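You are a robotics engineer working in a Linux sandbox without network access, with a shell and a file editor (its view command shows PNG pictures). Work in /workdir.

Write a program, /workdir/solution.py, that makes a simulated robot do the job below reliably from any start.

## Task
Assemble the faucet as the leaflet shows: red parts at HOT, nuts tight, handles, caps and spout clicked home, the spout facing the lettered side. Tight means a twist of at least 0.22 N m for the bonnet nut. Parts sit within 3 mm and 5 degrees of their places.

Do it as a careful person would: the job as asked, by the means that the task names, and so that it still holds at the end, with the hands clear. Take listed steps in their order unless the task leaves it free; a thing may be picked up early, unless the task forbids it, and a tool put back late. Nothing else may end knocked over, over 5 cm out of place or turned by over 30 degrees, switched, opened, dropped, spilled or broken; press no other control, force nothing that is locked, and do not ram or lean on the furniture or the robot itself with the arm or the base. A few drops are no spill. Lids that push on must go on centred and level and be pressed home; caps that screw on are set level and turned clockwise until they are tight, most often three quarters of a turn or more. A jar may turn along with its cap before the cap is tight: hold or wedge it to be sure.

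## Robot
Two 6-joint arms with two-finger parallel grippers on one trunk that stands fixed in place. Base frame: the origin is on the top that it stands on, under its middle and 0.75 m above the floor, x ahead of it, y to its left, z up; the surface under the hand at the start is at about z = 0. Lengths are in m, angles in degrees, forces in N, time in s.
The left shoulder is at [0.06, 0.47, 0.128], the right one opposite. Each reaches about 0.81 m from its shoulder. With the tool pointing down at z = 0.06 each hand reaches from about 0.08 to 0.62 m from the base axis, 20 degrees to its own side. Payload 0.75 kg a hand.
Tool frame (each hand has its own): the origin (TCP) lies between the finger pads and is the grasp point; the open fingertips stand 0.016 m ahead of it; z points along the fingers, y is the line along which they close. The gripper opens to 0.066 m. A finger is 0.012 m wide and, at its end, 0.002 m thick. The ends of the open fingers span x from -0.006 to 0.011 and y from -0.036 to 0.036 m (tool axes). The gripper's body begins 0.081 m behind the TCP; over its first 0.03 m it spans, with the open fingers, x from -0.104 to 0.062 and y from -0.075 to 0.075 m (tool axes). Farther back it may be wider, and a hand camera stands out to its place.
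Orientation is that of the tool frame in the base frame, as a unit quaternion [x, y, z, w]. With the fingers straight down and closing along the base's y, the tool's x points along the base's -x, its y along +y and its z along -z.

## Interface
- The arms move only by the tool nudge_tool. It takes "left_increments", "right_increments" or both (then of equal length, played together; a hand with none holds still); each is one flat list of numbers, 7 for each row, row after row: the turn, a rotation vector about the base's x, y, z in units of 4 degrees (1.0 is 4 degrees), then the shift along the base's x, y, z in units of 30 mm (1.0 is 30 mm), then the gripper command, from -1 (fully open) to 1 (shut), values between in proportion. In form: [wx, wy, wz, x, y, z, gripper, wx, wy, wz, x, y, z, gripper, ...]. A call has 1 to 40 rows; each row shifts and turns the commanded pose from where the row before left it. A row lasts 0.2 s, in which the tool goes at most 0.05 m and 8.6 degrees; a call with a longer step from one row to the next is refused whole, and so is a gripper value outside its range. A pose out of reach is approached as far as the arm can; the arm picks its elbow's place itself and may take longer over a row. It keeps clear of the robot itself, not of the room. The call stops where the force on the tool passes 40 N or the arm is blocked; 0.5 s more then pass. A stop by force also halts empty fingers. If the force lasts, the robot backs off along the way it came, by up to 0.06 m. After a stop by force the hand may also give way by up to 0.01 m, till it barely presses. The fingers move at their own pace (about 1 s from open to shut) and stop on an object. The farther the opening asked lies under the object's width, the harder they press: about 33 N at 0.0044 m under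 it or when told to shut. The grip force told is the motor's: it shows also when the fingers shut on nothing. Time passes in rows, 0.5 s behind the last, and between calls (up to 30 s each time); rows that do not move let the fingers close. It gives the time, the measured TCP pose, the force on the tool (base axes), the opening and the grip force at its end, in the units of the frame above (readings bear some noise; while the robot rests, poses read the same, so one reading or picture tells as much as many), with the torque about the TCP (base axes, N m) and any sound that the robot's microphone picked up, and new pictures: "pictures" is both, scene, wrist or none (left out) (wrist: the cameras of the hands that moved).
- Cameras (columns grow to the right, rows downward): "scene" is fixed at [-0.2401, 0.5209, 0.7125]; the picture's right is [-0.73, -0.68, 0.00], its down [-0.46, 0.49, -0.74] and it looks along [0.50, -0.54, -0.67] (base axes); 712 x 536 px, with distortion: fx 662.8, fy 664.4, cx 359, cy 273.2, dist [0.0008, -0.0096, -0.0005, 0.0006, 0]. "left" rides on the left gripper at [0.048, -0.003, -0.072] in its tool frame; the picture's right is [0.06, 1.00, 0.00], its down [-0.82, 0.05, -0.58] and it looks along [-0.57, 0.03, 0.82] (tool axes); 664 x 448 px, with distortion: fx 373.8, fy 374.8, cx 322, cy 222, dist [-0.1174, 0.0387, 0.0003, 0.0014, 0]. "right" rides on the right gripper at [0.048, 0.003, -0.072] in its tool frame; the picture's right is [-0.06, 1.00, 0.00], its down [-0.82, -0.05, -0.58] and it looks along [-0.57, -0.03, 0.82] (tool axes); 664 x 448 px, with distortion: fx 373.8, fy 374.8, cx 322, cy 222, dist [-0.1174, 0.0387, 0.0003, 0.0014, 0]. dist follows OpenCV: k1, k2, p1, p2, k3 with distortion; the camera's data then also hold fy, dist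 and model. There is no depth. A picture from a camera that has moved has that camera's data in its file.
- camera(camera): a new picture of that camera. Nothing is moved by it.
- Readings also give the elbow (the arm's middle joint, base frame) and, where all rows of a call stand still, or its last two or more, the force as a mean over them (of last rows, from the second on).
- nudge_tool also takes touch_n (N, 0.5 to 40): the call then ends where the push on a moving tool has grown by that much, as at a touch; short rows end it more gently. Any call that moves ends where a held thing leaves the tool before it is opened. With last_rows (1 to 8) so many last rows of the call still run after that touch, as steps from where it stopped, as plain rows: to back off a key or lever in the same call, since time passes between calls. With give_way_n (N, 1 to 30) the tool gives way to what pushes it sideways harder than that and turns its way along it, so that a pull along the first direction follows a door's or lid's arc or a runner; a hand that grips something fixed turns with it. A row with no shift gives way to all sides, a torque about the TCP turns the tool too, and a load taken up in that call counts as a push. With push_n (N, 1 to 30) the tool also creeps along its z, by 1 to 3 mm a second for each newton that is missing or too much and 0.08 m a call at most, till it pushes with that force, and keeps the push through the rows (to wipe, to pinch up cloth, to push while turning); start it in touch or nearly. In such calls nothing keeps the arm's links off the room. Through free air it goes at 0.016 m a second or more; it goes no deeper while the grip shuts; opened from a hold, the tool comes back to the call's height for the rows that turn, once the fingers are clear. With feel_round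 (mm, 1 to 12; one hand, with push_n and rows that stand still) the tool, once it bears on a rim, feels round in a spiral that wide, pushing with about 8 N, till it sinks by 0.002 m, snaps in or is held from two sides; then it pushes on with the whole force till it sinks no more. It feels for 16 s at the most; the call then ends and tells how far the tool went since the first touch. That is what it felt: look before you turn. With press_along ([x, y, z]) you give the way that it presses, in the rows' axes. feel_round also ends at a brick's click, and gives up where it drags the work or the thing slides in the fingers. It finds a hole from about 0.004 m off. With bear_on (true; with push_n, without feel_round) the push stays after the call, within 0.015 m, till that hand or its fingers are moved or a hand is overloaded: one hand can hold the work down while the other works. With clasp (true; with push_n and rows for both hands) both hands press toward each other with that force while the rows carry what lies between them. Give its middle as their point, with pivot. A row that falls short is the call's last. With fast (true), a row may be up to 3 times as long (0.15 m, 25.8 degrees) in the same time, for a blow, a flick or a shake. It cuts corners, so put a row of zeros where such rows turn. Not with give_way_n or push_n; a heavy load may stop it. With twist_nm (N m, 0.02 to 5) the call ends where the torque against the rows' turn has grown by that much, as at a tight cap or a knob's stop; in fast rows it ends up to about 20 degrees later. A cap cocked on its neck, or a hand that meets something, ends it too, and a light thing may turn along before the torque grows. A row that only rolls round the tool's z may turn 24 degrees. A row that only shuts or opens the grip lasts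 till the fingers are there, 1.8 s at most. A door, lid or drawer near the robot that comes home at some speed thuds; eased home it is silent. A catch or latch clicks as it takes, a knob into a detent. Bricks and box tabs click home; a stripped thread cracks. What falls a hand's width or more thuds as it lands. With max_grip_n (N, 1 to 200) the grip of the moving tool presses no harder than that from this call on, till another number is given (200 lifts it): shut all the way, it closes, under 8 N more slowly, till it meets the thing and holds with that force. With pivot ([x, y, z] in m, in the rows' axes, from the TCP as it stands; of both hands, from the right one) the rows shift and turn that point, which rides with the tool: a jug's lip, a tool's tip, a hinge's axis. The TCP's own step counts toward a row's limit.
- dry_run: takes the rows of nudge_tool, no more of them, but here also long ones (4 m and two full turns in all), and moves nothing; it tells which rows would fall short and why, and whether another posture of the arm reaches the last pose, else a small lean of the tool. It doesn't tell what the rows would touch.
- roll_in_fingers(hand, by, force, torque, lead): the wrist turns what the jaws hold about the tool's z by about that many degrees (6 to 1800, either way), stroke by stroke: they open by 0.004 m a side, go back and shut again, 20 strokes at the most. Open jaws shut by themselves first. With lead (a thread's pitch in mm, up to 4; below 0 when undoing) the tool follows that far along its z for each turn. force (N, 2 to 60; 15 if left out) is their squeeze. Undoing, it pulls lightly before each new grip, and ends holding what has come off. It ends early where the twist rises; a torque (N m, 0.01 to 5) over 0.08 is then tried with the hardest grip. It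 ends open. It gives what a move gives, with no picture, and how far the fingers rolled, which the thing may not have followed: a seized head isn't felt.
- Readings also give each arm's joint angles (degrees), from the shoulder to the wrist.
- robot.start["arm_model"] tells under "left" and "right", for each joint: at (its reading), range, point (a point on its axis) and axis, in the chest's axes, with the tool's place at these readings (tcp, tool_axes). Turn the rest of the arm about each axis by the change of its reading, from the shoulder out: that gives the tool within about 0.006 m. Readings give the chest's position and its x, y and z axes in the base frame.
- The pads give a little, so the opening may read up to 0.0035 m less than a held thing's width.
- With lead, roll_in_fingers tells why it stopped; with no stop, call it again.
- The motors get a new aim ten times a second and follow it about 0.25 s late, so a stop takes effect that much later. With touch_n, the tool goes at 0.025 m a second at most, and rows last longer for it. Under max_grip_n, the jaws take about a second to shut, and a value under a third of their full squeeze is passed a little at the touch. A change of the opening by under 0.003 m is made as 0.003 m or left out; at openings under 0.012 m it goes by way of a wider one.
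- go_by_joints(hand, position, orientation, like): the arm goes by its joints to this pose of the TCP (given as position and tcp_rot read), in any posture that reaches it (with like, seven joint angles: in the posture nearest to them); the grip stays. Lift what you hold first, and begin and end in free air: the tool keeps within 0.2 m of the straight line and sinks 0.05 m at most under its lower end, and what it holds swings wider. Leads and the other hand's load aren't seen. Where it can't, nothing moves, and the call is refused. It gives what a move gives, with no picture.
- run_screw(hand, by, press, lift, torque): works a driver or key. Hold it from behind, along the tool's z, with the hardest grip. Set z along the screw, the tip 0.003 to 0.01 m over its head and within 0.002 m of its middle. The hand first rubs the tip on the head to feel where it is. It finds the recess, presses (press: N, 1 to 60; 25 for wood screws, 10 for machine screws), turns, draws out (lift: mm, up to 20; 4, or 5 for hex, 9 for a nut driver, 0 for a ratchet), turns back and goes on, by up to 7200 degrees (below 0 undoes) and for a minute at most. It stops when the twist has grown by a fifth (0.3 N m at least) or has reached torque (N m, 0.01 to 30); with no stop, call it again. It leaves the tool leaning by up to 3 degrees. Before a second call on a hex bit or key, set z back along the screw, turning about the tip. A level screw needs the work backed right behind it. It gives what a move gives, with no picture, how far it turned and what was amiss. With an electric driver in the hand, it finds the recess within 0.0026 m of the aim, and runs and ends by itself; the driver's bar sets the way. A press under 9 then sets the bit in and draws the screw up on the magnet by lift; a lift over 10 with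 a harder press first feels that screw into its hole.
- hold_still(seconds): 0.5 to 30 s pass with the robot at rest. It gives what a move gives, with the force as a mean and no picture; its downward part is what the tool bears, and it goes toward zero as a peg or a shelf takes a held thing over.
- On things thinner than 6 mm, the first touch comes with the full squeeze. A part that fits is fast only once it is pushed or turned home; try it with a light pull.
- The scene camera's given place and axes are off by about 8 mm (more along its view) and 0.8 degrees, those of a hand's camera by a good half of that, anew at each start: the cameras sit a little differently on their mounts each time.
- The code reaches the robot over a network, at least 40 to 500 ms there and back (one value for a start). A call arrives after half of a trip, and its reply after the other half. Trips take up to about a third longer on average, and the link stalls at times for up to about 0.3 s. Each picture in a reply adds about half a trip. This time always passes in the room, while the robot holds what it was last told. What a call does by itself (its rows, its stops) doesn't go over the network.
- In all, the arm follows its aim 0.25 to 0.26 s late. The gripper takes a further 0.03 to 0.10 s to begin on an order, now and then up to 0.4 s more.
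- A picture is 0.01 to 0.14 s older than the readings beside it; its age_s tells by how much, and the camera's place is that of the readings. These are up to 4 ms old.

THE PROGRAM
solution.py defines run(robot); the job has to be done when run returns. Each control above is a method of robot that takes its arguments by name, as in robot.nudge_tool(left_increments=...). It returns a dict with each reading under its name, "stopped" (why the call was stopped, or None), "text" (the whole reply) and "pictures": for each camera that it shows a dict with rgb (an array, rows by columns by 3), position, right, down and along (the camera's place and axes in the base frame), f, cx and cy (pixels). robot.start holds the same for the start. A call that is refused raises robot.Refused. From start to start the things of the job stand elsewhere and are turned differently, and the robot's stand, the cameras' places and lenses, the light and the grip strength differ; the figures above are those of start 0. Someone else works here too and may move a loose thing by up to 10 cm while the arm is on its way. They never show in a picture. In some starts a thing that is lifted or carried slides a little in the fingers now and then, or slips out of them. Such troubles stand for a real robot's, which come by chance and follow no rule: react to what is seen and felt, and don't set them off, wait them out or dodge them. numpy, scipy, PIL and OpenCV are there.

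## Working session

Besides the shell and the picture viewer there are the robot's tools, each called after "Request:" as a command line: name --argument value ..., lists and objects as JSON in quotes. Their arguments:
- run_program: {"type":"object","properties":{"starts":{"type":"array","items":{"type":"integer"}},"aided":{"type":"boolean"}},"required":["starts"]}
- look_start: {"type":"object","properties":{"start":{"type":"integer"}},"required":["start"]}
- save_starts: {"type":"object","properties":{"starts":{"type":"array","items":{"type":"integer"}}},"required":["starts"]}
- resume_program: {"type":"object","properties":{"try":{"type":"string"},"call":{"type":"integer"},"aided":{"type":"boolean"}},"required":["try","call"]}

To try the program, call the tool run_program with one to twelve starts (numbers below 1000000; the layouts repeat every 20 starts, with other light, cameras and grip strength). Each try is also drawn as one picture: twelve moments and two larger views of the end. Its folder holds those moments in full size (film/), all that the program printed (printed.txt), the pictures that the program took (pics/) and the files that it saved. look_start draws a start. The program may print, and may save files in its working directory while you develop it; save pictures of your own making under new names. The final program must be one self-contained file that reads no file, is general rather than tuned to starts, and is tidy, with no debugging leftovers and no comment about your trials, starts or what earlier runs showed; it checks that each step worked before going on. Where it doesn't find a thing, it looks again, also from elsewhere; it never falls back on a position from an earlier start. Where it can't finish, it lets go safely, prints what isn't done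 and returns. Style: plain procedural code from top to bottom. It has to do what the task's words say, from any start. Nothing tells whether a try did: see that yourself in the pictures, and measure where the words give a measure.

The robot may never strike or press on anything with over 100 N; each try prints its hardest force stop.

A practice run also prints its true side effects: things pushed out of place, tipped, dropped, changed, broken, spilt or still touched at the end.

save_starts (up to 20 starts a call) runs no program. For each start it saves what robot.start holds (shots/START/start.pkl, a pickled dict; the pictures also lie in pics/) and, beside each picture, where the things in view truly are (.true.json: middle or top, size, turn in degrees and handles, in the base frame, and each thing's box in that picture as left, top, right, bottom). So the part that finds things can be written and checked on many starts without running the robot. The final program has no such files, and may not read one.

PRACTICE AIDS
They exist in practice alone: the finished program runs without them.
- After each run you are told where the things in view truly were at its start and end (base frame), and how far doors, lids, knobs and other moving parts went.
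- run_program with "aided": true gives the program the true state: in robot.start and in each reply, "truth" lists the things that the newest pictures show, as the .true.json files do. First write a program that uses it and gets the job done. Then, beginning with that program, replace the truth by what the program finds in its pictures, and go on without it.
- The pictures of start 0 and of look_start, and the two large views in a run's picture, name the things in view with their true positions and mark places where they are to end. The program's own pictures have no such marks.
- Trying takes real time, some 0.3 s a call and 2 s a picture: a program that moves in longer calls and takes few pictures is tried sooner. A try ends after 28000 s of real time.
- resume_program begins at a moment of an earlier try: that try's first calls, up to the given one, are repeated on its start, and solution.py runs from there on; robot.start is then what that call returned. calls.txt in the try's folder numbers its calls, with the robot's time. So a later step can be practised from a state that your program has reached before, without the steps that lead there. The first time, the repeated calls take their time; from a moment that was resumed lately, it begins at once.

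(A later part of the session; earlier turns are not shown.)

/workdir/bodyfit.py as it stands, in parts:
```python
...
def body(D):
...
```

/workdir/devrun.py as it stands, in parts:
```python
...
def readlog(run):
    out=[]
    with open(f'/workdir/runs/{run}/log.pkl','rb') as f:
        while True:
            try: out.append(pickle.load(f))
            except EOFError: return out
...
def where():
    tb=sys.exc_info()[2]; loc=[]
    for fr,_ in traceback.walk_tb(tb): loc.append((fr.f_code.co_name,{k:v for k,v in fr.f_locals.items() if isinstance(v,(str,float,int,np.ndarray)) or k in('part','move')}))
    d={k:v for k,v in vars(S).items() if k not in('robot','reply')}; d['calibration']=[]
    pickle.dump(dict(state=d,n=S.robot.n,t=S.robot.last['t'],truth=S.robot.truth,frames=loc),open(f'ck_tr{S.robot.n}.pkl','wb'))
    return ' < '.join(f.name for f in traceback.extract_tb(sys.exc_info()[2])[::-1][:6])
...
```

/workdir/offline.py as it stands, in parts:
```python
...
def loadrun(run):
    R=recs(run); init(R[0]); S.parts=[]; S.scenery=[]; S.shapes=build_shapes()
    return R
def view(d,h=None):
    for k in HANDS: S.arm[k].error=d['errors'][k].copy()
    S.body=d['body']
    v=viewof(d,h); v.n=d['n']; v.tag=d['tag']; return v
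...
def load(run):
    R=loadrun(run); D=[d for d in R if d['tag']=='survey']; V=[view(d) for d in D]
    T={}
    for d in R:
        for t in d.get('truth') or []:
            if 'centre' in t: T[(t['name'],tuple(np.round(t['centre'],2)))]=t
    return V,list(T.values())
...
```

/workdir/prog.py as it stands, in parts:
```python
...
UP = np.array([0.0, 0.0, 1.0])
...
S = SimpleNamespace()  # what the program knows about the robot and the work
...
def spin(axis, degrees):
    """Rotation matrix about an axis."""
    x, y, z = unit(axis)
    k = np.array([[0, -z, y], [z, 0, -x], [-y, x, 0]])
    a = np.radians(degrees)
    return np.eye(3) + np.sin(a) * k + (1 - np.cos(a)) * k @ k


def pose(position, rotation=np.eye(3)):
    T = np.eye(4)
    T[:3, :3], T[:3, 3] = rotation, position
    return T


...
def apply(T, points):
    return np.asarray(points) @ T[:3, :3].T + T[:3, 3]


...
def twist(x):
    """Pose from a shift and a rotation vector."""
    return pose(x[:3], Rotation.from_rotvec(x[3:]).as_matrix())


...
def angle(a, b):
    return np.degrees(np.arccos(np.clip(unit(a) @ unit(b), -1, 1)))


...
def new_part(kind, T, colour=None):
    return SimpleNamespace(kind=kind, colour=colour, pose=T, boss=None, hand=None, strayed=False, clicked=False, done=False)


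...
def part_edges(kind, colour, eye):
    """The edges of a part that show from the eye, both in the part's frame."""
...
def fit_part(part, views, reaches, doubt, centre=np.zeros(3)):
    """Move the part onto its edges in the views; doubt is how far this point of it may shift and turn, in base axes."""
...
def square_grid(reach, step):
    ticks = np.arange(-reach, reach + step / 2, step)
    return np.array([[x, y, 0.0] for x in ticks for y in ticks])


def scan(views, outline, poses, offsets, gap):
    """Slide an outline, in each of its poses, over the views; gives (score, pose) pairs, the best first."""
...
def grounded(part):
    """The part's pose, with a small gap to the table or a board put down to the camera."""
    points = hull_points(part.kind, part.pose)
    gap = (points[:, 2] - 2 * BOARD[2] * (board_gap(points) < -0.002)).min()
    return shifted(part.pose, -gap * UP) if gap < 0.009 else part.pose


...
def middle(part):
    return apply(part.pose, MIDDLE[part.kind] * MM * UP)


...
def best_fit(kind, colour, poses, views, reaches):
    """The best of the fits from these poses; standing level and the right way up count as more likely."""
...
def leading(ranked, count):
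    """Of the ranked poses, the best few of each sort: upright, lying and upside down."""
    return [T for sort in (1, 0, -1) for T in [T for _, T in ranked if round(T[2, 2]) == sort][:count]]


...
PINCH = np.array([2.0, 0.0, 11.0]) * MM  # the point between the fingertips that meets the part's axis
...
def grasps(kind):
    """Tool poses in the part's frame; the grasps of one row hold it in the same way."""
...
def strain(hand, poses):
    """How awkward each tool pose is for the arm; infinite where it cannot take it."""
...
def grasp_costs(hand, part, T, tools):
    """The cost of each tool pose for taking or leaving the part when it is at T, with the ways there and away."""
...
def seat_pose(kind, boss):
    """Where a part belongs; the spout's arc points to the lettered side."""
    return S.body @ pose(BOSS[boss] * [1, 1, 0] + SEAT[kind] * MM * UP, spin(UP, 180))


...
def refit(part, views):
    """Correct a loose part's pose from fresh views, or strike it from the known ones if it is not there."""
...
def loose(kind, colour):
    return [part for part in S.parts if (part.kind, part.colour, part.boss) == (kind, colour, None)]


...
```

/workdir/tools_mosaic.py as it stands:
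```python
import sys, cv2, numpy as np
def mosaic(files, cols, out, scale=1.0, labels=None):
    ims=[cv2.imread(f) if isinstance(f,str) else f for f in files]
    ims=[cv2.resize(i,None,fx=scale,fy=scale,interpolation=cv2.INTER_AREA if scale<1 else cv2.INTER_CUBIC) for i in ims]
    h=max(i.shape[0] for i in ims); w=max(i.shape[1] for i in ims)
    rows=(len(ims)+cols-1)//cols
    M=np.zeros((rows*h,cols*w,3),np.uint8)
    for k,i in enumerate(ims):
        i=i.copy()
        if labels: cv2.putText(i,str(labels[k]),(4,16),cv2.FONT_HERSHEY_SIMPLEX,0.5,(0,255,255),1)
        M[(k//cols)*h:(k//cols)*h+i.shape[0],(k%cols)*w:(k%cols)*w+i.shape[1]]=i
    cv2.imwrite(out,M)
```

View /workdir/tmp/a.png

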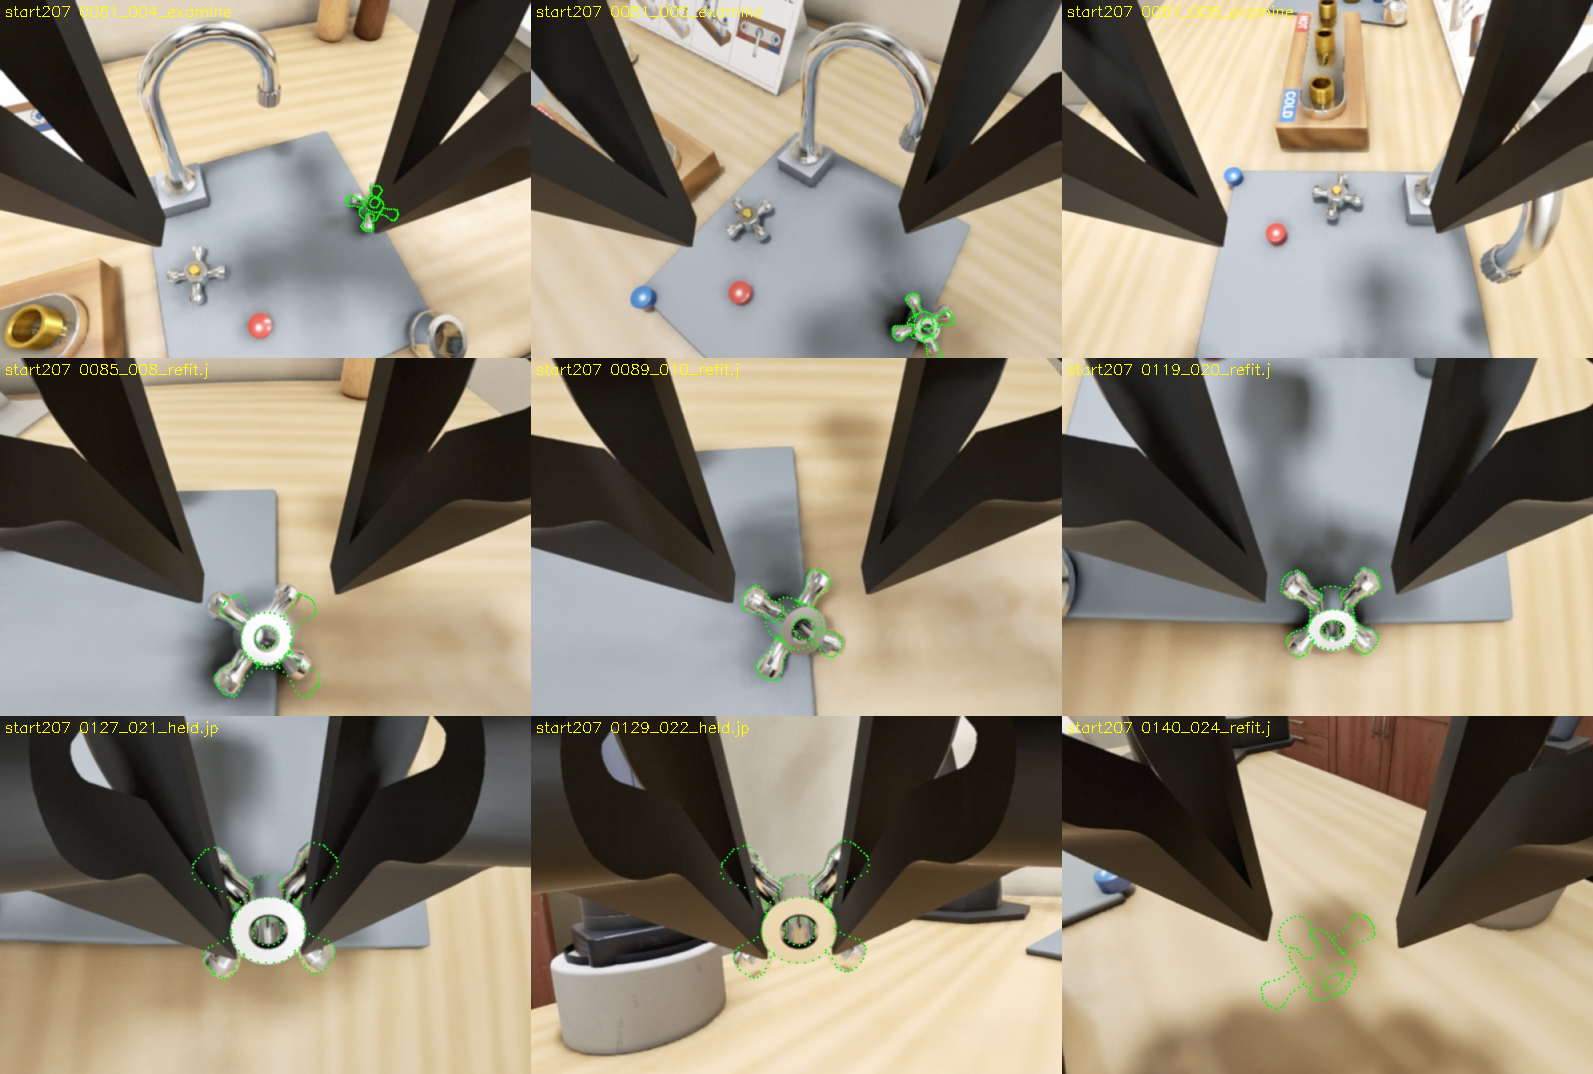

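```bash
cd /workdir && cat offline.py; cat src/30_see.py | sed -n 1,144p | grep -n "^def \|^    \"\"\"" ; python3 - <<'E'
import sys; sys.path.insert(0,'/workdir')
from devrun import *
L=readlog('041_start207')
for d in L:
    if 128<=d['n']<=148:
        print(d['n'],d['call'],d.get('right_position'),d.get('right_grip_width'),[(t['centre'],t.get('tilt')) for t in (d.get('truth') or []) if t['name']=='cross handle'])
E
```

```text
import pickle,glob,numpy as np,cv2,time
import prog as P
from prog import *
from tools_mosaic import mosaic
np.set_printoptions(precision=2,suppress=True,linewidth=170)
def recs(run): return [dict(pickle.load(open(f,'rb')),file=f) for f in sorted(glob.glob(f'/workdir/runs/{run}/rec/*.pkl'))]
def init(start):
    S.arm={h:load_arm(start,h) for h in HANDS}; take_readings(start); S.calibration=[]; S.body=np.eye(4); S.body_seen=False; S.parts=[]
def viewof(d,h=None):
    h=h or [k for k in d['pictures'] if k!='scene'][0]
    take_readings(d); v=make_view(h,d['pictures'][h]); v.rgb=d['pictures'][h]['rgb']; return v
def show(v,pts=(),scale=1,box=None,cols=((0,255,0),(0,0,255),(255,0,255),(255,255,0)),gamma=1):
    rgb=v.rgb if hasattr(v,'rgb') else (cv2.cvtColor(v.lab,cv2.COLOR_Lab2RGB)*255).astype(np.uint8)
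    im=(255*(rgb[...,::-1]/255.)**gamma).astype(np.uint8); x0=y0=0
    if box is not None:
        x0,y0=int(box[0]-box[2]),int(box[1]-box[2]); im=cv2.warpAffine(im,np.float32([[1,0,-x0],[0,1,-y0]]),(2*int(box[2]),2*int(box[2])))
    im=cv2.resize(im,None,fx=scale,fy=scale,interpolation=cv2.INTER_CUBIC)
    for k,Q in enumerate(pts):
        for u,w in Q:
            if abs(u)<3000 and abs(w)<3000: cv2.circle(im,(int(round((u-x0+.5)*scale-.5)),int(round((w-y0+.5)*scale-.5))),1,cols[k%len(cols)],-1)
    return im[::-1,::-1].copy()
def calib_str():
    return ' | '.join(f"{h[0]} {np.degrees(a.error[:6]).round(1)} {(a.error[6:9]*1e3).round(1)} {np.degrees(a.error[9:]).round(1)}" for h,a in S.arm.items())+f" body {(S.body[:2,3]*1e3).round(1)} {heading(S.body[:3,0]):.2f}"
from devrun import truth_parts, things, readlog, KIND
def loadrun(run):
    R=recs(run); init(R[0]); S.parts=[]; S.scenery=[]; S.shapes=build_shapes()
    return R
def view(d,h=None):
    for k in HANDS: S.arm[k].error=d['errors'][k].copy()
    S.body=d['body']
    v=viewof(d,h); v.n=d['n']; v.tag=d['tag']; return v
def crop(v,c,size,out=260,pts=(),gamma=.8):
    px=project(v,c); dist=np.linalg.norm(c-v.camera[:3,3]); r=max(8,int(size/dist*374/2))
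    return cv2.resize(show(v,pts,out/(2*r),(px[0],px[1],r),gamma=gamma),(out,out))
def outline_px(v,p):
    e=part_edges(p.kind,p.colour,apply(inverse(p.pose),v.camera[:3,3])); return project(v,apply(p.pose,e[:,:3]))
def side(v,p,x=(-32,32),z=(-6,60),k=7,gamma=.8):
    """rectified side view on the plane through the axis, mm grid"""
    ax=p.pose[:3,2]; u=unit(np.cross(ax,v.camera[:3,3]-p.pose[:3,3]))
    X,Z=np.meshgrid(np.arange(x[0],x[1],1/k),np.arange(z[1],z[0],-1/k))
    px=project(v,p.pose[:3,3]+(X[...,None]*u+Z[...,None]*ax)*MM); g=px.astype(np.float32)
    im=cv2.remap(v.rgb[...,::-1].copy(),g[...,0],g[...,1],cv2.INTER_CUBIC); im=(255*(im/255.)**gamma).astype(np.uint8)
    for a in range(-200,201,5):
        for b in range(-200,301,5): cv2.circle(im,(int((a-x[0])*k),int((z[1]-b)*k)),2 if a%10==0 and b%10==0 else 1,(0,255,0) if a and b else (0,0,255),-1)
    return im
from devrun import gauge
def load(run):
    R=loadrun(run); D=[d for d in R if d['tag']=='survey']; V=[view(d) for d in D]
    T={}
    for d in R:
        for t in d.get('truth') or []:
            if 'centre' in t: T[(t['name'],tuple(np.round(t['centre'],2)))]=t
    return V,list(T.values())
def recal(run,extra=True):
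    R=loadrun(run); seen=set(); V=[]
    for d in R[1:]:
        h=[k for k in d['pictures'] if k!='scene'][0]; v=viewof(d,h); v.n=d['n']
        if d['tag']=='survey': V.append(v); continue
        if h not in seen: calibrate_fingers(v); seen.add(h)
        else: calibrate_body(v)
    refine_calibration()
    if extra:
        ok=[calibrate_body(place_camera(v)) for v in V]; refine_calibration()
    for v in V: place_camera(v)
    T={}
    for d in R:
        for t in d.get('truth') or []:
            if 'centre' in t: T[(t['name'],tuple(np.round(t['centre'],2)))]=t
    return V,list(T.values())
8:def project(view, points):
9:    """Pixels at which the view's camera sees points of the base frame."""
20:def on_level(view, pixels, z):
21:    """Where the rays through these pixels meet the level z."""
28:def sample(image, pixels):
34:def in_sight(view, pixels):
35:    """Which pixels lie in the picture and are not covered by the fingers or what they hold."""
42:def place_camera(view):
43:    """Set the view's camera pose and the fingers' outline from the present calibration."""
61:def plain_view(picture, **more):
62:    """A picture in Lab colours, with its lens."""
68:def make_view(hand, picture):
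73:def look(hand):
74:    """A new picture from a hand's camera, taken at rest."""
80:def line_edge(a, b, count, outward, colour):
81:    """Rows of [point, tangent, outward direction, change of Lab colour going outward] along a line."""
87:def ring_edge(centre, radius, count, colour):
88:    """The same round a level circle."""
94:def carried(T, edges):
99:def edge_pixels(view, edges):
100:    """Pixels of edge points and their outward normals in the picture."""
108:def match_edges(view, edges, reach, masked=True):
109:    """Look for each edge point along its normal, up to reach pixels away."""
136:def misfit(view, match, points, scale):
137:    """Distances in pixels of points from their edges, the gradients of these, and robust weights."""
128 nudge_tool [0.1451, 0.0007, 0.0745] 0.0198 [([0.33, -0.19, 0.021], 0), ([0.138, 0.007, 0.077], 75)]
129 nudge_tool [0.1451, 0.0004, 0.073] 0.0198 [([0.33, -0.19, 0.021], 0), ([0.138, 0.007, 0.076], 75)]
130 nudge_tool [0.1451, -0.0, 0.0685] 0.0198 [([0.33, -0.19, 0.021], 0), ([0.137, 0.006, 0.071], 76)]
131 nudge_tool [0.1454, -0.0004, 0.0321] 0.0198 [([0.33, -0.19, 0.021], 0), ([0.138, 0.007, 0.035], 76)]
132 nudge_tool [0.1456, 0.0021, 0.0187] 0.0198 [([0.33, -0.19, 0.021], 0), ([0.138, 0.01, 0.022], 76)]
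133 nudge_tool [0.1456, 0.002, 0.0187] 0.0198 [([0.33, -0.19, 0.021], 0), ([0.138, 0.009, 0.022], 76)]
134 nudge_tool [0.1457, 0.0014, 0.0184] 0.0407 [([0.33, -0.19, 0.021], 0), ([0.14, 0.008, 0.021], 68)]
135 nudge_tool [0.169, -0.0233, 0.0451] 0.0399 [([0.33, -0.19, 0.021], 0), ([0.166, -0.02, 0.044], 84)]
136 nudge_tool [0.3377, -0.3422, 0.2975] 0.0395 [([0.33, -0.19, 0.021], 0), ([0.337, -0.347, 0.285], 132)]
137 nudge_tool [0.338, -0.3433, 0.3003] 0.0395 [([0.33, -0.19, 0.021], 0), ([0.337, -0.348, 0.288], 131)]
138 nudge_tool [0.338, -0.3433, 0.3004] 0.0395 [([0.33, -0.19, 0.021], 0), ([0.337, -0.348, 0.288], 131)]
139 nudge_tool [0.3378, -0.3435, 0.301] 0.0395 [([0.33, -0.19, 0.021], 0), ([0.337, -0.348, 0.289], 131)]
140 nudge_tool [0.3377, -0.3436, 0.3012] 0.0395 [([0.33, -0.19, 0.021], 0), ([0.337, -0.348, 0.289], 131)]
141 nudge_tool [0.3377, -0.344, 0.3025] 0.0395 [([0.33, -0.19, 0.021], 0), ([0.337, -0.348, 0.29], 130)]
142 camera None None [([0.33, -0.19, 0.021], 0), ([0.337, -0.348, 0.29], 130)]
143 nudge_tool [0.271, -0.2376, 0.224] 0.0657 [([0.33, -0.19, 0.021], 0), ([0.397, -0.311, 0.021], 0)]
144 nudge_tool [0.2702, -0.237, 0.2231] 0.0657 [([0.33, -0.19, 0.021], 0), ([0.397, -0.311, 0.021], 0)]
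145 nudge_tool [0.2839, -0.2883, 0.2268] 0.0657 [([0.33, -0.19, 0.021], 0), ([0.397, -0.311, 0.021], 0)]
146 nudge_tool [0.2837, -0.2886, 0.2265] 0.0657 [([0.33, -0.19, 0.021], 0), ([0.397, -0.311, 0.021], 0)]
147 nudge_tool [0.3337, -0.3058, 0.2263] 0.0657 [([0.33, -0.19, 0.021], 0), ([0.397, -0.311, 0.021], 0)]
148 nudge_tool [0.3341, -0.3056, 0.2268] 0.0657 [([0.33, -0.19, 0.021], 0), ([0.397, -0.311, 0.021], 0)]
```

```bash
cd /workdir && cat > tmp/t.py <<'E'
import sys; sys.path.insert(0,'/workdir')
from offline import *
P.say=lambda *a:None; P.shot=lambda *a:None; P.dpose=lambda *a:None; P.pose_truth=lambda *a:None; P.outline=lambda *a:None
R=loadrun('041_start207'); c=pickle.load(open('runs/041_start207/ck_tr101.pkl','rb')); vars(S).update(c['state'])
D={d['n']:d for d in R}; print(sorted(D))
def cube(reach,step):
    return np.concatenate([square_grid(reach,step)+z*UP for z in np.arange(-reach,reach+step/2,step)])
def polish(part,views):
    for _ in range(3):
        centre=middle(part)
        flips=[pose(centre,spin(part.pose[:3,0],a))@pose(-centre)@part.pose for a in (0,180)]
        poses=[twist(np.r_[centre,tilt])@pose(-centre)@T for T in flips for tilt in cube(0.3,0.3)]
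        ranked=scan(views,lambda eye:part_edges(part.kind,part.colour,eye)[::2],poses,cube(0.006,0.003),5)
        other=best_fit(part.kind,part.colour,leading(ranked,4),views,(14,9,6,4,3,3))
        print('   ',round(other.share,2),round(other.evidence),round(angle(other.pose[:3,2],UP)))
        if other.evidence<part.evidence+0.1*abs(part.evidence)+2: break
        part=other
    return part
rng=np.random.default_rng(0)
for ns in ((83,85),(87,89),(91,93),(113,115),(117,119)):
    V=[view(D[n]) for n in ns if n in D]
    for k in range(2):
        p=new_part('handle',pose([.336+rng.normal()*.003,-.387+rng.normal()*.003,.003],spin(UP,rng.uniform(0,90)))); p.strayed=True; S.parts=[p]; t=time.time()
        try: refit(p,V)
        except Trouble: print('trouble')
        p.share=fit_part(p,V,(3,3),[.01]*3+[.25]*3)
        print(ns,len(V),round(p.share,2),round(p.evidence),round(angle(p.pose[:3,2],UP)),round(time.time()-t,1)); t=time.time(); q=polish(p,V); print('  ->',round(q.share,2),round(angle(q.pose[:3,2],UP)),round(time.time()-t,1))
E
python3 - < tmp/t.py
```

```text
[0, 3, 5, 7, 9, 11, 13, 15, 17, 19, 21, 23, 25, 27, 29, 32, 34, 36, 38, 40, 42, 45, 47, 49, 51, 53, 55, 57, 59, 61, 67, 75, 77, 79, 81, 83, 85, 87, 89, 91, 93, 105, 107, 109, 111, 113, 115, 117, 119, 127, 129, 138, 140, 142, 144, 146, 148, 150, 152, 154, 156, 158, 160, 162, 164, 166, 168, 170, 172, 175, 177, 179, 181, 183, 185, 188, 190, 192, 194, 196, 198, 200, 202, 204, 206, 208, 214, 217, 226, 228, 236, 244, 245, 247, 249, 251]
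(83, 85) 2 0.36 4 166 3.4
    0.55 73 143
    0.54 69 144
  -> 0.55 143 2.3
(83, 85) 2 0.36 4 166 3.0
    0.53 65 144
    0.51 59 144
  -> 0.53 144 2.5
(87, 89) 2 0.35 -1 2 3.2
    0.45 37 141
    0.48 46 144
    0.5 55 144
  -> 0.5 144 3.4
(87, 89) 2 0.34 -3 28 2.5
    0.5 54 144
    0.49 52 144
  -> 0.5 144 2.4
(91, 93) 2 0.45 35 150 3.4
    0.6 85 144
    0.6 86 144
  -> 0.6 144 2.5
(91, 93) 2 0.45 35 150 3.6
    0.6 85 144
    0.59 83 144
  -> 0.6 144 2.4
(113, 115) 2 0.55 73 145 3.3
    0.56 74 144
  -> 0.55 145 1.1
(113, 115) 2 0.57 78 145 3.3
    0.58 82 144
  -> 0.57 145 1.1
(117, 119) 2 0.59 85 145 3.4
    0.6 90 145
  -> 0.59 145 1.1
(117, 119) 2 0.6 87 145 2.7
    0.6 89 145
  -> 0.6 145 1.1
```

```bash
cd /workdir && grep -E "PLAN|TROUBLE|RESULT|SWIVEL|FLAT|\] R |STUCK" runs/041_start208/dev.txt | cut -c1-150 | sed -n '24,200p' | awk '{print}' | grep -v PLAN | head -50; cat > tmp/t.py <<'E'
import sys; sys.path.insert(0,'/workdir')
from offline import *
P.say=lambda *a:None
c=pickle.load(open('runs/041_start208/ck_tr211.pkl','rb')); vars(S).update(c['state']); S.spoilt=[]
p=loose('spout',None)[0]; T=grounded(p); print(p.pose,T[2,3],S.body[:3,3])
tools=grasps('spout'); first=grasp_costs('right',p,T,T@tools)[:,0]; last=grasp_costs('right',p,seat_pose('spout','middle'),seat_pose('spout','middle')@tools)[:,0]
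st=strain('right',(T@tools)[:,0])[0]
for k in np.where(np.isfinite(st))[0]:
    g=tools[k,0]; 
    if angle(g[:3,2],-UP)<62 and abs((T@g)[2,1])<0.3: print(k,round(apply(g,PINCH)[2]*1e3),'rel',round(angle(g[:3,2],-UP)),'tilt',round(angle((T@g)[:3,2],-UP)),'xdown',round((T@g)[2,0],2),'y',round((T@g)[2,1],2),'strain',round(st[k],1),'first',round(first[k],1),'last',round(last[k],1))
E
python3 - < tmp/t.py
```

```text
[341 t853] FLAT True
[341 t853] R None
[363 t941] TROUBLE the fingers do not get round the spout close_on < take < fetch < mount < attempt
[394 t998] TROUBLE the right arm cannot place the spout as it holds it best_turn < hover < seat < mount < attempt
[396 t1001] TROUBLE the right arm cannot place the spout as it holds it best_turn < put_away < attempt
[396 t1001] TROUBLE the right arm cannot place the spout as it holds it best_turn < put_away < attempt
[415 t1071] TROUBLE the spout is not where it was refit < approach < fetch < mount < attempt
[550 t1457] TROUBLE the spout does not sit right in the fingers see_held < put_down < fetch < mount < attempt
[550 t1457] TROUBLE the right arm cannot place the spout as it holds it best_turn < put_away < attempt
[550 t1457] TROUBLE the right arm cannot place the spout as it holds it best_turn < put_away < attempt
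[586 t1598] TROUBLE the fingers do not get round the spout close_on < take < fetch < mount < attempt
[610 t1680] TROUBLE the left arm cannot place the spout as it holds it best_turn < hover < seat < mount < attempt
[612 t1682] TROUBLE the left arm cannot place the spout as it holds it best_turn < put_away < attempt
[612 t1682] TROUBLE the left arm cannot place the spout as it holds it best_turn < put_away < attempt
[668 t1835] STUCK (0, 0) 19.1
[684 t1848] STUCK (-1.5, 0) 18.9
[703 t1864] STUCK (1.5, 0) 19.2
[720 t1879] STUCK (0, 1.5) 19.5
[738 t1893] STUCK (0, -1.5) 19.3
[763 t1914] STUCK (0, 0) 19.0
[781 t1929] STUCK (3, 0) 19.3
[798 t1943] STUCK (-3, 0) 18.6
[808 t1951] STUCK (0, 0) 19.0
[826 t1966] STUCK (1.5, 1.5) 19.0
[838 t1976] STUCK (-1.5, -1.5) 19.0
[860 t1995] STUCK (1.5, -1.5) 22.9
[876 t2008] STUCK (-1.5, 1.5) 22.6
[901 t2033] RESULT spout middle False 18.6 3.4 120.1
[901 t2033] TROUBLE the spout does not sit right mount < attempt
[905 t2045] TROUBLE the spout is not where it was refit < approach < fetch < mount < attempt
[967 t2246] STUCK (0, 0) 18.7
[984 t2260] STUCK (-1.5, 0) 18.8
[1001 t2274] STUCK (1.5, 0) 18.8
[1020 t2290] STUCK (0, 1.5) 18.6
[1028 t2297] STUCK (0, -1.5) 18.7
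[1036 t2313] TROUBLE the left arm cannot place the spout as it holds it best_turn < hover < seat < mount < attempt
[1038 t2315] TROUBLE the left arm cannot place the spout as it holds it best_turn < put_away < attempt
[1038 t2315] TROUBLE the left arm cannot place the spout as it holds it best_turn < put_away < attempt
[1087 t2432] STUCK (0, 0) 18.8
[1121 t2467] SWIVEL right 2.9 0 0 [0.   0.   0.07] 40
[1149 t2509] RESULT spout middle True 0.6 0.4 -0.2
[1149 t2509] R None
[[-1.   -0.01 -0.03  0.18]
 [-0.03  0.07  1.   -0.19]
 [-0.01  1.   -0.07  0.02]
 [ 0.    0.    0.    1.  ]] 0.021308832690932256 [ 0.32 -0.07  0.  ]
152 65 rel 60 tilt 37 xdown -0.54 y -0.25 strain 5.0 first 5.5 last inf
153 65 rel 50 tilt 46 xdown -0.68 y -0.25 strain 9.1 first inf last 4.8
391 65 rel 50 tilt 46 xdown 0.68 y 0.25 strain 7.8 first inf last 4.8
392 65 rel 60 tilt 37 xdown 0.54 y 0.25 strain 3.6 first 4.9 last inf
566 85 rel 60 tilt 37 xdown -0.54 y -0.25 strain 6.5 first 7.4 last inf
567 85 rel 50 tilt 46 xdown -0.68 y -0.25 strain 11.5 first inf last 4.9
871 105 rel 60 tilt 37 xdown -0.54 y -0.25 strain 8.6 first 10.2 last inf
```

```bash
cd /workdir && sed -n '/^\[341/,$p' runs/041_start208/dev.txt | grep -vE "sink|>>|examine|changes|at grasp|shut|down" | sed 's/np.float64//g; s/F\[.*g[0-9.]* T/T/' | cut -c1-190 | head -120
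```

```text
[341 t853] FLAT True
[341 t853] R None
[350 t876] PLAN spout middle right 26.0 tilt 12 at [ 138. -131.   18.] to [ 170. -186.   18.]
[355 t920] refit spout 0.65 0.53 [-1.55  4.48 -6.65  4.35  0.97 -0.76] tilt 91 TRUTH d[ 0.4 -2.2  3.9] tilt 93
[355 t920] PLAN spout middle right 26.2 tilt 15 at [ 136. -126.   11.] to [ 170. -186.   18.]
[359 t934] refit spout 0.67 0.58 [-1.11  1.37 -3.86  0.72  1.91 -0.17] tilt 92 TRUTH d[ 1.3 -3.4  7.6] tilt 93
[363 t941] TROUBLE the fingers do not get round the spout close_on < take < fetch < mount < attempt
[365 t943] PLAN spout middle right 29.2 tilt 21 at [ 135. -125.    7.] to [ 170. -186.   18.]
[369 t955] refit spout 0.54 0.61 [ 1.74 -3.7   9.29 -4.11 -3.43  0.58] tilt 93 TRUTH d[0.3 0.2 3.6] tilt 93
[375 t964] held 0.5 firm [ 0.31 -0.17 -0.63  0.42  0.95  0.95] [32, 23, 4, -10, 13] TRUTH d[ 1.3 -1.6 -2.5] tilt 106 vs 106
[377 t967] held 0.4 firm [ 1.75 -0.28 -0.33 -1.34  1.96  1.52] [16, 1, -12, -7, -22] TRUTH d[  2.3  -2.4 -11.8] tilt 104 vs 105
[383 t976] PLAN spout middle right 18.4 tilt 42 at [ 170. -186.   18.] to None
[387 t989] refit spout 0.47 0.38 [ 0.59 -7.12  1.23 -1.31 -1.93  0.5 ] tilt 91 TRUTH d[-2.5  4.7 -2.5] tilt 93
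[394 t998] held 0.45 LOOSE [-0.43 -0.19  0.84 -0.09 14.09  0.65] [6, -1, -4, 8, -9] TRUTH d[-0.5  4.5 -5.8] tilt 105 vs 105
[394 t998] TROUBLE the right arm cannot place the spout as it holds it best_turn < hover < seat < mount < attempt
[396 t1001] TROUBLE the right arm cannot place the spout as it holds it best_turn < put_away < attempt
[396 t1001] TROUBLE the right arm cannot place the spout as it holds it best_turn < put_away < attempt
[410 t1028] PLAN spout middle left 38.7 tilt 43 at [352. 172.  49.] to [448. 402.  18.]
[415 t1071] refit spout 0.2 0.14 [13.02  9.32 -7.91 -6.26 17.67 -0.3 ] tilt 136 TRUTH d[-181.4 -343.6   18.4] tilt 93
[415 t1071] TROUBLE the spout is not where it was refit < approach < fetch < mount < attempt
[429 t1134] PLAN spout middle right 26.4 tilt 15 at [ 164. -182.   17.] to [ 170. -186.   18.]
[433 t1170] refit spout 0.72 0.69 [-0.38 -0.64 -2.65  0.86  0.3  -0.12] tilt 92 TRUTH d[-0.7  0.3  2.5] tilt 93
[440 t1179] held 0.42 firm [-0.14 -0.03  0.32  0.9  -0.35  0.69] [18, 9, -25, -15, 5] TRUTH d[ 1.5 -1.9 -2.3] tilt 106 vs 106
[442 t1182] held 0.33 firm [ 0.87  0.06 -0.21 -0.9   0.99 -1.17] [4, -16, -15, -11, -32] TRUTH d[  3.6  -2.2 -13.2] tilt 103 vs 99
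[448 t1191] PLAN spout middle right 18.6 tilt 42 at [ 170. -186.   18.] to None
[452 t1206] refit spout 0.79 0.84 [-0.93 -1.58  1.41 -4.56 -6.05  0.22] tilt 95 TRUTH d[-1.1  0.3  6. ] tilt 93
[452 t1206] PLAN spout middle right 26.2 tilt 10 at [ 169. -188.   19.] to [ 170. -186.   18.]
[457 t1228] refit spout 0.68 0.5 [ -2.53   0.24 -10.9    2.41   8.05  -1.06] tilt 92 TRUTH d[ 0.7 -1.1  6.5] tilt 93
[457 t1228] PLAN spout middle right 20.7 tilt 45 at [ 167. -187.    9.] to None
[461 t1244] refit spout 0.79 0.79 [ 2.37 -0.46 10.75 -1.81 -5.    0.76] tilt 94 TRUTH d[-0.9  0.2  2.8] tilt 93
[461 t1244] PLAN spout middle right 26.3 tilt 13 at [ 169. -188.   19.] to [ 170. -186.   18.]
[466 t1266] refit spout 0.69 0.67 [-2.64  0.6  -8.54  2.65  3.09 -0.9 ] tilt 91 TRUTH d[ 0.6 -1.4  4.4] tilt 93
[475 t1277] held 0.38 firm [ 0.48 -0.26  0.11  0.36  0.53  1.05] [12, -2, 5, 6, -15] TRUTH d[2.6 1.2 2.3] tilt 105 vs 109
[477 t1280] held 0.3 firm [ 0.83 -0.12 -0.43 -0.42  0.23  1.01] [0, -37, -5, -16, -2] TRUTH d[  4.9  -3.2 -10.9] tilt 102 vs 102
[483 t1289] PLAN spout middle right 18.6 tilt 42 at [ 170. -186.   18.] to None
[487 t1304] refit spout 0.83 0.86 [ 4.62  2.25  1.6  -4.45  2.21  2.  ] tilt 94 TRUTH d[-0.9 -0.3 -1.1] tilt 93
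[487 t1304] PLAN spout middle right 26.5 tilt 18 at [ 175. -184.   20.] to [ 170. -186.   18.]
[492 t1326] refit spout 0.72 0.66 [-1.06  0.07 -5.84  1.97 -1.52 -0.38] tilt 92 TRUTH d[-0.6 -0.8  2.8] tilt 93
[498 t1336] held 0.47 LOOSE [ 1.02 -0.4  -3.65  0.27  0.39  1.44] [5, 0, 14, -13, 5] TRUTH d[ 0.9 -0.6 -4.4] tilt 107 vs 108
[500 t1338] held 0.41 LOOSE [ 1.31  0.34  1.6   0.97  6.74 -0.87] [-7, 3, -36, -23, -13] TRUTH d[ 2.9 -0.5 -5.4] tilt 105 vs 108
[506 t1347] PLAN spout middle right 18.6 tilt 42 at [ 170. -186.   18.] to None
[510 t1363] refit spout 0.82 0.86 [ 4.66  1.04  1.52 -4.5   2.68  2.12] tilt 94 TRUTH d[-0.7  0.  -1.4] tilt 93
[510 t1363] PLAN spout middle right 26.6 tilt 18 at [ 175. -185.   20.] to [ 170. -186.   18.]
[515 t1383] refit spout 0.74 0.66 [-1.5   0.44 -6.42  2.22 -2.51 -0.35] tilt 92 TRUTH d[-0.  -0.9  3.6] tilt 93
[523 t1394] held 0.34 firm [ 0.83 -0.07  0.31  0.03  1.55  1.23] [5, 3, 4, 0, -1] TRUTH d[2.9 0.7 1.1] tilt 105 vs 109
[525 t1397] held 0.42 firm [ 1.74 -0.47 -0.78  0.52  0.44  1.31] [19, -15, -15, 9, 0] TRUTH d[ 3.8 -0.4 -7.9] tilt 102 vs 106
[532 t1407] PLAN spout middle right 18.6 tilt 42 at [ 170. -186.   18.] to None
[536 t1422] refit spout 0.83 0.84 [ 7.84  1.68  1.41 -4.09  0.47  3.52] tilt 94 TRUTH d[-0.8 -0.3 -0.1] tilt 93
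[536 t1422] PLAN spout middle right 26.4 tilt 16 at [ 178. -184.   19.] to [ 170. -186.   18.]
[541 t1444] refit spout 0.74 0.67 [-0.99 -0.26 -6.18  1.66  0.18 -0.45] tilt 92 TRUTH d[-0.5 -0.6  3.2] tilt 93
[548 t1455] held 0.38 LOOSE [ 0.72 -0.35  8.89  3.24 10.44  0.15] [-12, -6, -17, -23, -44] TRUTH d[ 4.  -1.7  8.6] tilt 108 vs 103
[550 t1457] held 0.07 firm [ 0.   -0.07 -0.05 -0.03 -0.04  0.9 ] [-28, -43, -35, -51, -28] TRUTH d[ -1.2 -20.8 -14.8] tilt 116 vs 73
[550 t1457] TROUBLE the right arm cannot place the spout as it holds it best_turn < put_away < attempt
[550 t1457] TROUBLE the right arm cannot place the spout as it holds it best_turn < put_away < attempt
[564 t1486] PLAN spout middle right 24.1 tilt 45 at [ 134. -125.   20.] to None
[570 t1536] refit spout 0.8 0.83 [-0.54  1.56 -0.94  6.07  7.85 -0.89] tilt 95 TRUTH d[-0.1 -0.8 -1.6] tilt 93
[570 t1536] PLAN spout middle right 23.8 tilt 45 at [ 134. -124.   19.] to None
[576 t1567] refit spout 0.73 0.75 [ 0.21 -0.07  0.01  1.35  1.93 -0.04] tilt 95 TRUTH d[-0.3 -0.8 -3.2] tilt 93
[576 t1567] PLAN spout middle left 29.7 tilt 26 at [ 134. -124.   19.] to [ 132. -118.   18.]
[582 t1592] refit spout 0.49 0.59 [-0.65 -3.66  0.34  0.44  5.29 -0.45] tilt 98 TRUTH d[-0.   3.  -1.9] tilt 93
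[586 t1598] TROUBLE the fingers do not get round the spout close_on < take < fetch < mount < attempt
[588 t1600] PLAN spout middle right 30.5 tilt 21 at [ 133. -127.   20.] to [ 132. -118.   18.]
[593 t1620] refit spout 0.56 0.43 [  0.37   3.    -1.4   -3.37 -10.77   0.74] tilt 94 TRUTH d[-0.1  0.   0.6] tilt 93
[593 t1620] PLAN spout middle right 20.5 tilt 44 at [ 133. -124.   18.] to None
[598 t1645] refit spout 0.72 0.71 [ 0.5  -0.21  0.88  3.45  6.58 -0.18] tilt 95 TRUTH d[-0.4  0.  -3.5] tilt 93
[598 t1645] PLAN spout middle left 30.0 tilt 46 at [ 134. -125.   19.] to [320. -67.  60.]
[604 t1670] refit spout 0.71 0.59 [-0.12 -3.4  -1.5  -4.35 -6.32  0.39] tilt 94 TRUTH d[-0.2  3.7  3. ] tilt 93
[610 t1680] held 0.73 firm [ 0.09 -0.11  0.26  0.03  0.52 -0.89] [39, 17, 8, 8, -17] TRUTH d[0.9 2.9 0.7] tilt 106 vs 109
[610 t1680] TROUBLE the left arm cannot place the spout as it holds it best_turn < hover < seat < mount < attempt
[612 t1682] TROUBLE the left arm cannot place the spout as it holds it best_turn < put_away < attempt
[612 t1682] TROUBLE the left arm cannot place the spout as it holds it best_turn < put_away < attempt
[626 t1714] PLAN spout middle right 28.4 tilt 16 at [ 135. -121.   20.] to [ 170. -186.   18.]
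[631 t1757] refit spout 0.67 0.52 [-1.51  2.47 -4.29  3.36  3.44 -1.01] tilt 93 TRUTH d[-0.2 -0.9  2.2] tilt 93
[631 t1757] PLAN spout middle right 21.4 tilt 43 at [ 133. -119.   15.] to None
[636 t1781] refit spout 0.73 0.67 [ 0.65 -1.33  3.68  0.88  3.89  0.36] tilt 94 TRUTH d[ 0.1  0.2 -1.8] tilt 93
[642 t1790] held 0.81 firm [-0.98  0.19 -0.71 -0.05  1.21  0.93] [42, 22, -12, 8, -15] TRUTH d[ 0.2  0.4 -2.3] tilt 94 vs 93
[645 t1807] held 0.43 firm [ 0.81  0.17  0.03  1.26 -1.49 -0.08] [12, -17, 2, 2, -12] TRUTH d[ 1.2  6.9 -0.3] tilt 4 vs 1
[645 t1807] body 0.66 47 marks 11 11 [ 0.21 -0.52  0.01  0.   -0.   -0.45]
[647 t1814] body 0.86 191 marks 131 140 [ 0.79  0.34 -0.01 -0.02 -0.01 -0.13]
[668 t1835] STUCK (0, 0) 19.1
[684 t1848] STUCK (-1.5, 0) 18.9
[703 t1864] STUCK (1.5, 0) 19.2
[720 t1879] STUCK (0, 1.5) 19.5
[738 t1893] STUCK (0, -1.5) 19.3
[743 t1898] held 0.35 firm [-1.    0.08  0.01  0.98 -0.59 -0.04] [6, -7, -26, -11, -18] TRUTH d[ 1.5 10.7  0.2] tilt 7 vs 1
[743 t1898] body 0.69 54 marks 17 18 [-0.41 -0.89  0.    0.   -0.   -0.27]
[763 t1914] STUCK (0, 0) 19.0
[781 t1929] STUCK (3, 0) 19.3
[798 t1943] STUCK (-3, 0) 18.6
[808 t1951] STUCK (0, 0) 19.0
[826 t1966] STUCK (1.5, 1.5) 19.0
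[838 t1976] STUCK (-1.5, -1.5) 19.0
[843 t1980] held 0.24 firm [-0.85 -0.14 -0.04  1.05  1.16 -0.3 ] [0, -8, -3, -17, -20] TRUTH d[ 2.2 12.7 -5. ] tilt 14 vs 2
[843 t1980] body 0.74 58 marks 22 22 [-0.14  0.19 -0.   -0.   -0.    0.02]
[860 t1995] STUCK (1.5, -1.5) 22.9
[876 t2008] STUCK (-1.5, 1.5) 22.6
[901 t2033] body 0.81 271 marks 118 128 [0.22 1.05 0.03 0.02 0.02 0.21]
[901 t2033] measure spout 0.33 [  0.81   2.67  18.56   3.09  -2.73 120.02] [-115, -80, -127, -132, -117, -147, -59, -71, -49, -38, -28, -62, -11, -55, -14, -10, -6, -7] TRUTH d[  -5.2   56. 
[901 t2033] RESULT spout middle False 18.6 3.4 120.1
[901 t2033] TROUBLE the spout does not sit right mount < attempt
[901 t2033] PLAN spout middle right 19.7 tilt 8 at [321. -64.  79.] to None
[905 t2045] refit spout 0.24 0.21 [ -8.78 -10.17   1.63   2.18   1.68   8.35] tilt 6 TRUTH d[ -77.8  108.6 -116.7] tilt 99
[905 t2045] TROUBLE the spout is not where it was refit < approach < fetch < mount < attempt
[933 t2164] PLAN spout middle left 36.1 tilt 54 at [316. -93. 102.] to [320. -67.  60.]
[937 t2202] refit spout 0.69 0.7 [ 0.09 -1.78 -1.57  0.78  3.04 -0.74] tilt 98 TRUTH d[ 0.8  2.2 -0.9] tilt 99
[944 t2212] held 0.7 firm [-0.04  0.04 -0.35 -0.01  0.24  0.12] [34, 22, 5, -2, -12] TRUTH d[ 0.7  2.3 -0.2] tilt 99 vs 97
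[946 t2220] held 0.61 firm [-0.43  0.26  0.   -0.16 -0.18  0.13] [27, 1, 9, 11, 15] TRUTH d[-0.3  0.7  0.9] tilt 2 vs 1
[946 t2220] body 0.56 25 marks 0 0 [ 0.37  0.   -0.   -0.    0.    0.77]
[948 t2226] body 0.77 125 marks 83 87 [ 0.59 -0.63 -0.05  0.03  0.    0.49]
[967 t2246] STUCK (0, 0) 18.7
[984 t2260] STUCK (-1.5, 0) 18.8
[1001 t2274] STUCK (1.5, 0) 18.8
[1020 t2290] STUCK (0, 1.5) 18.6
[1028 t2297] STUCK (0, -1.5) 18.7
[1033 t2301] held 0.57 firm [-0.96  0.11 -0.17 -0.14  1.56 -0.15] [26, 1, -1, 10, -7] TRUTH d[ 0.7 -0.2  0.9] tilt 15 vs 15
[1033 t2301] body 0.72 43 marks 1 3 [ -0.44 -10.49   0.    -0.    -0.     0.21]
[1035 t2307] body 0.81 216 marks 158 163 [ 0.19  0.31 -0.09  0.04 -0.    0.04]
[1036 t2313] TROUBLE the left arm cannot place the spout as it holds it best_turn < hover < seat < mount < attempt
[1038 t2315] TROUBLE the left arm cannot place the spout as it holds it best_turn < put_away < attempt
[1038 t2315] TROUBLE the left arm cannot place the spout as it holds it best_turn < put_away < attempt
```

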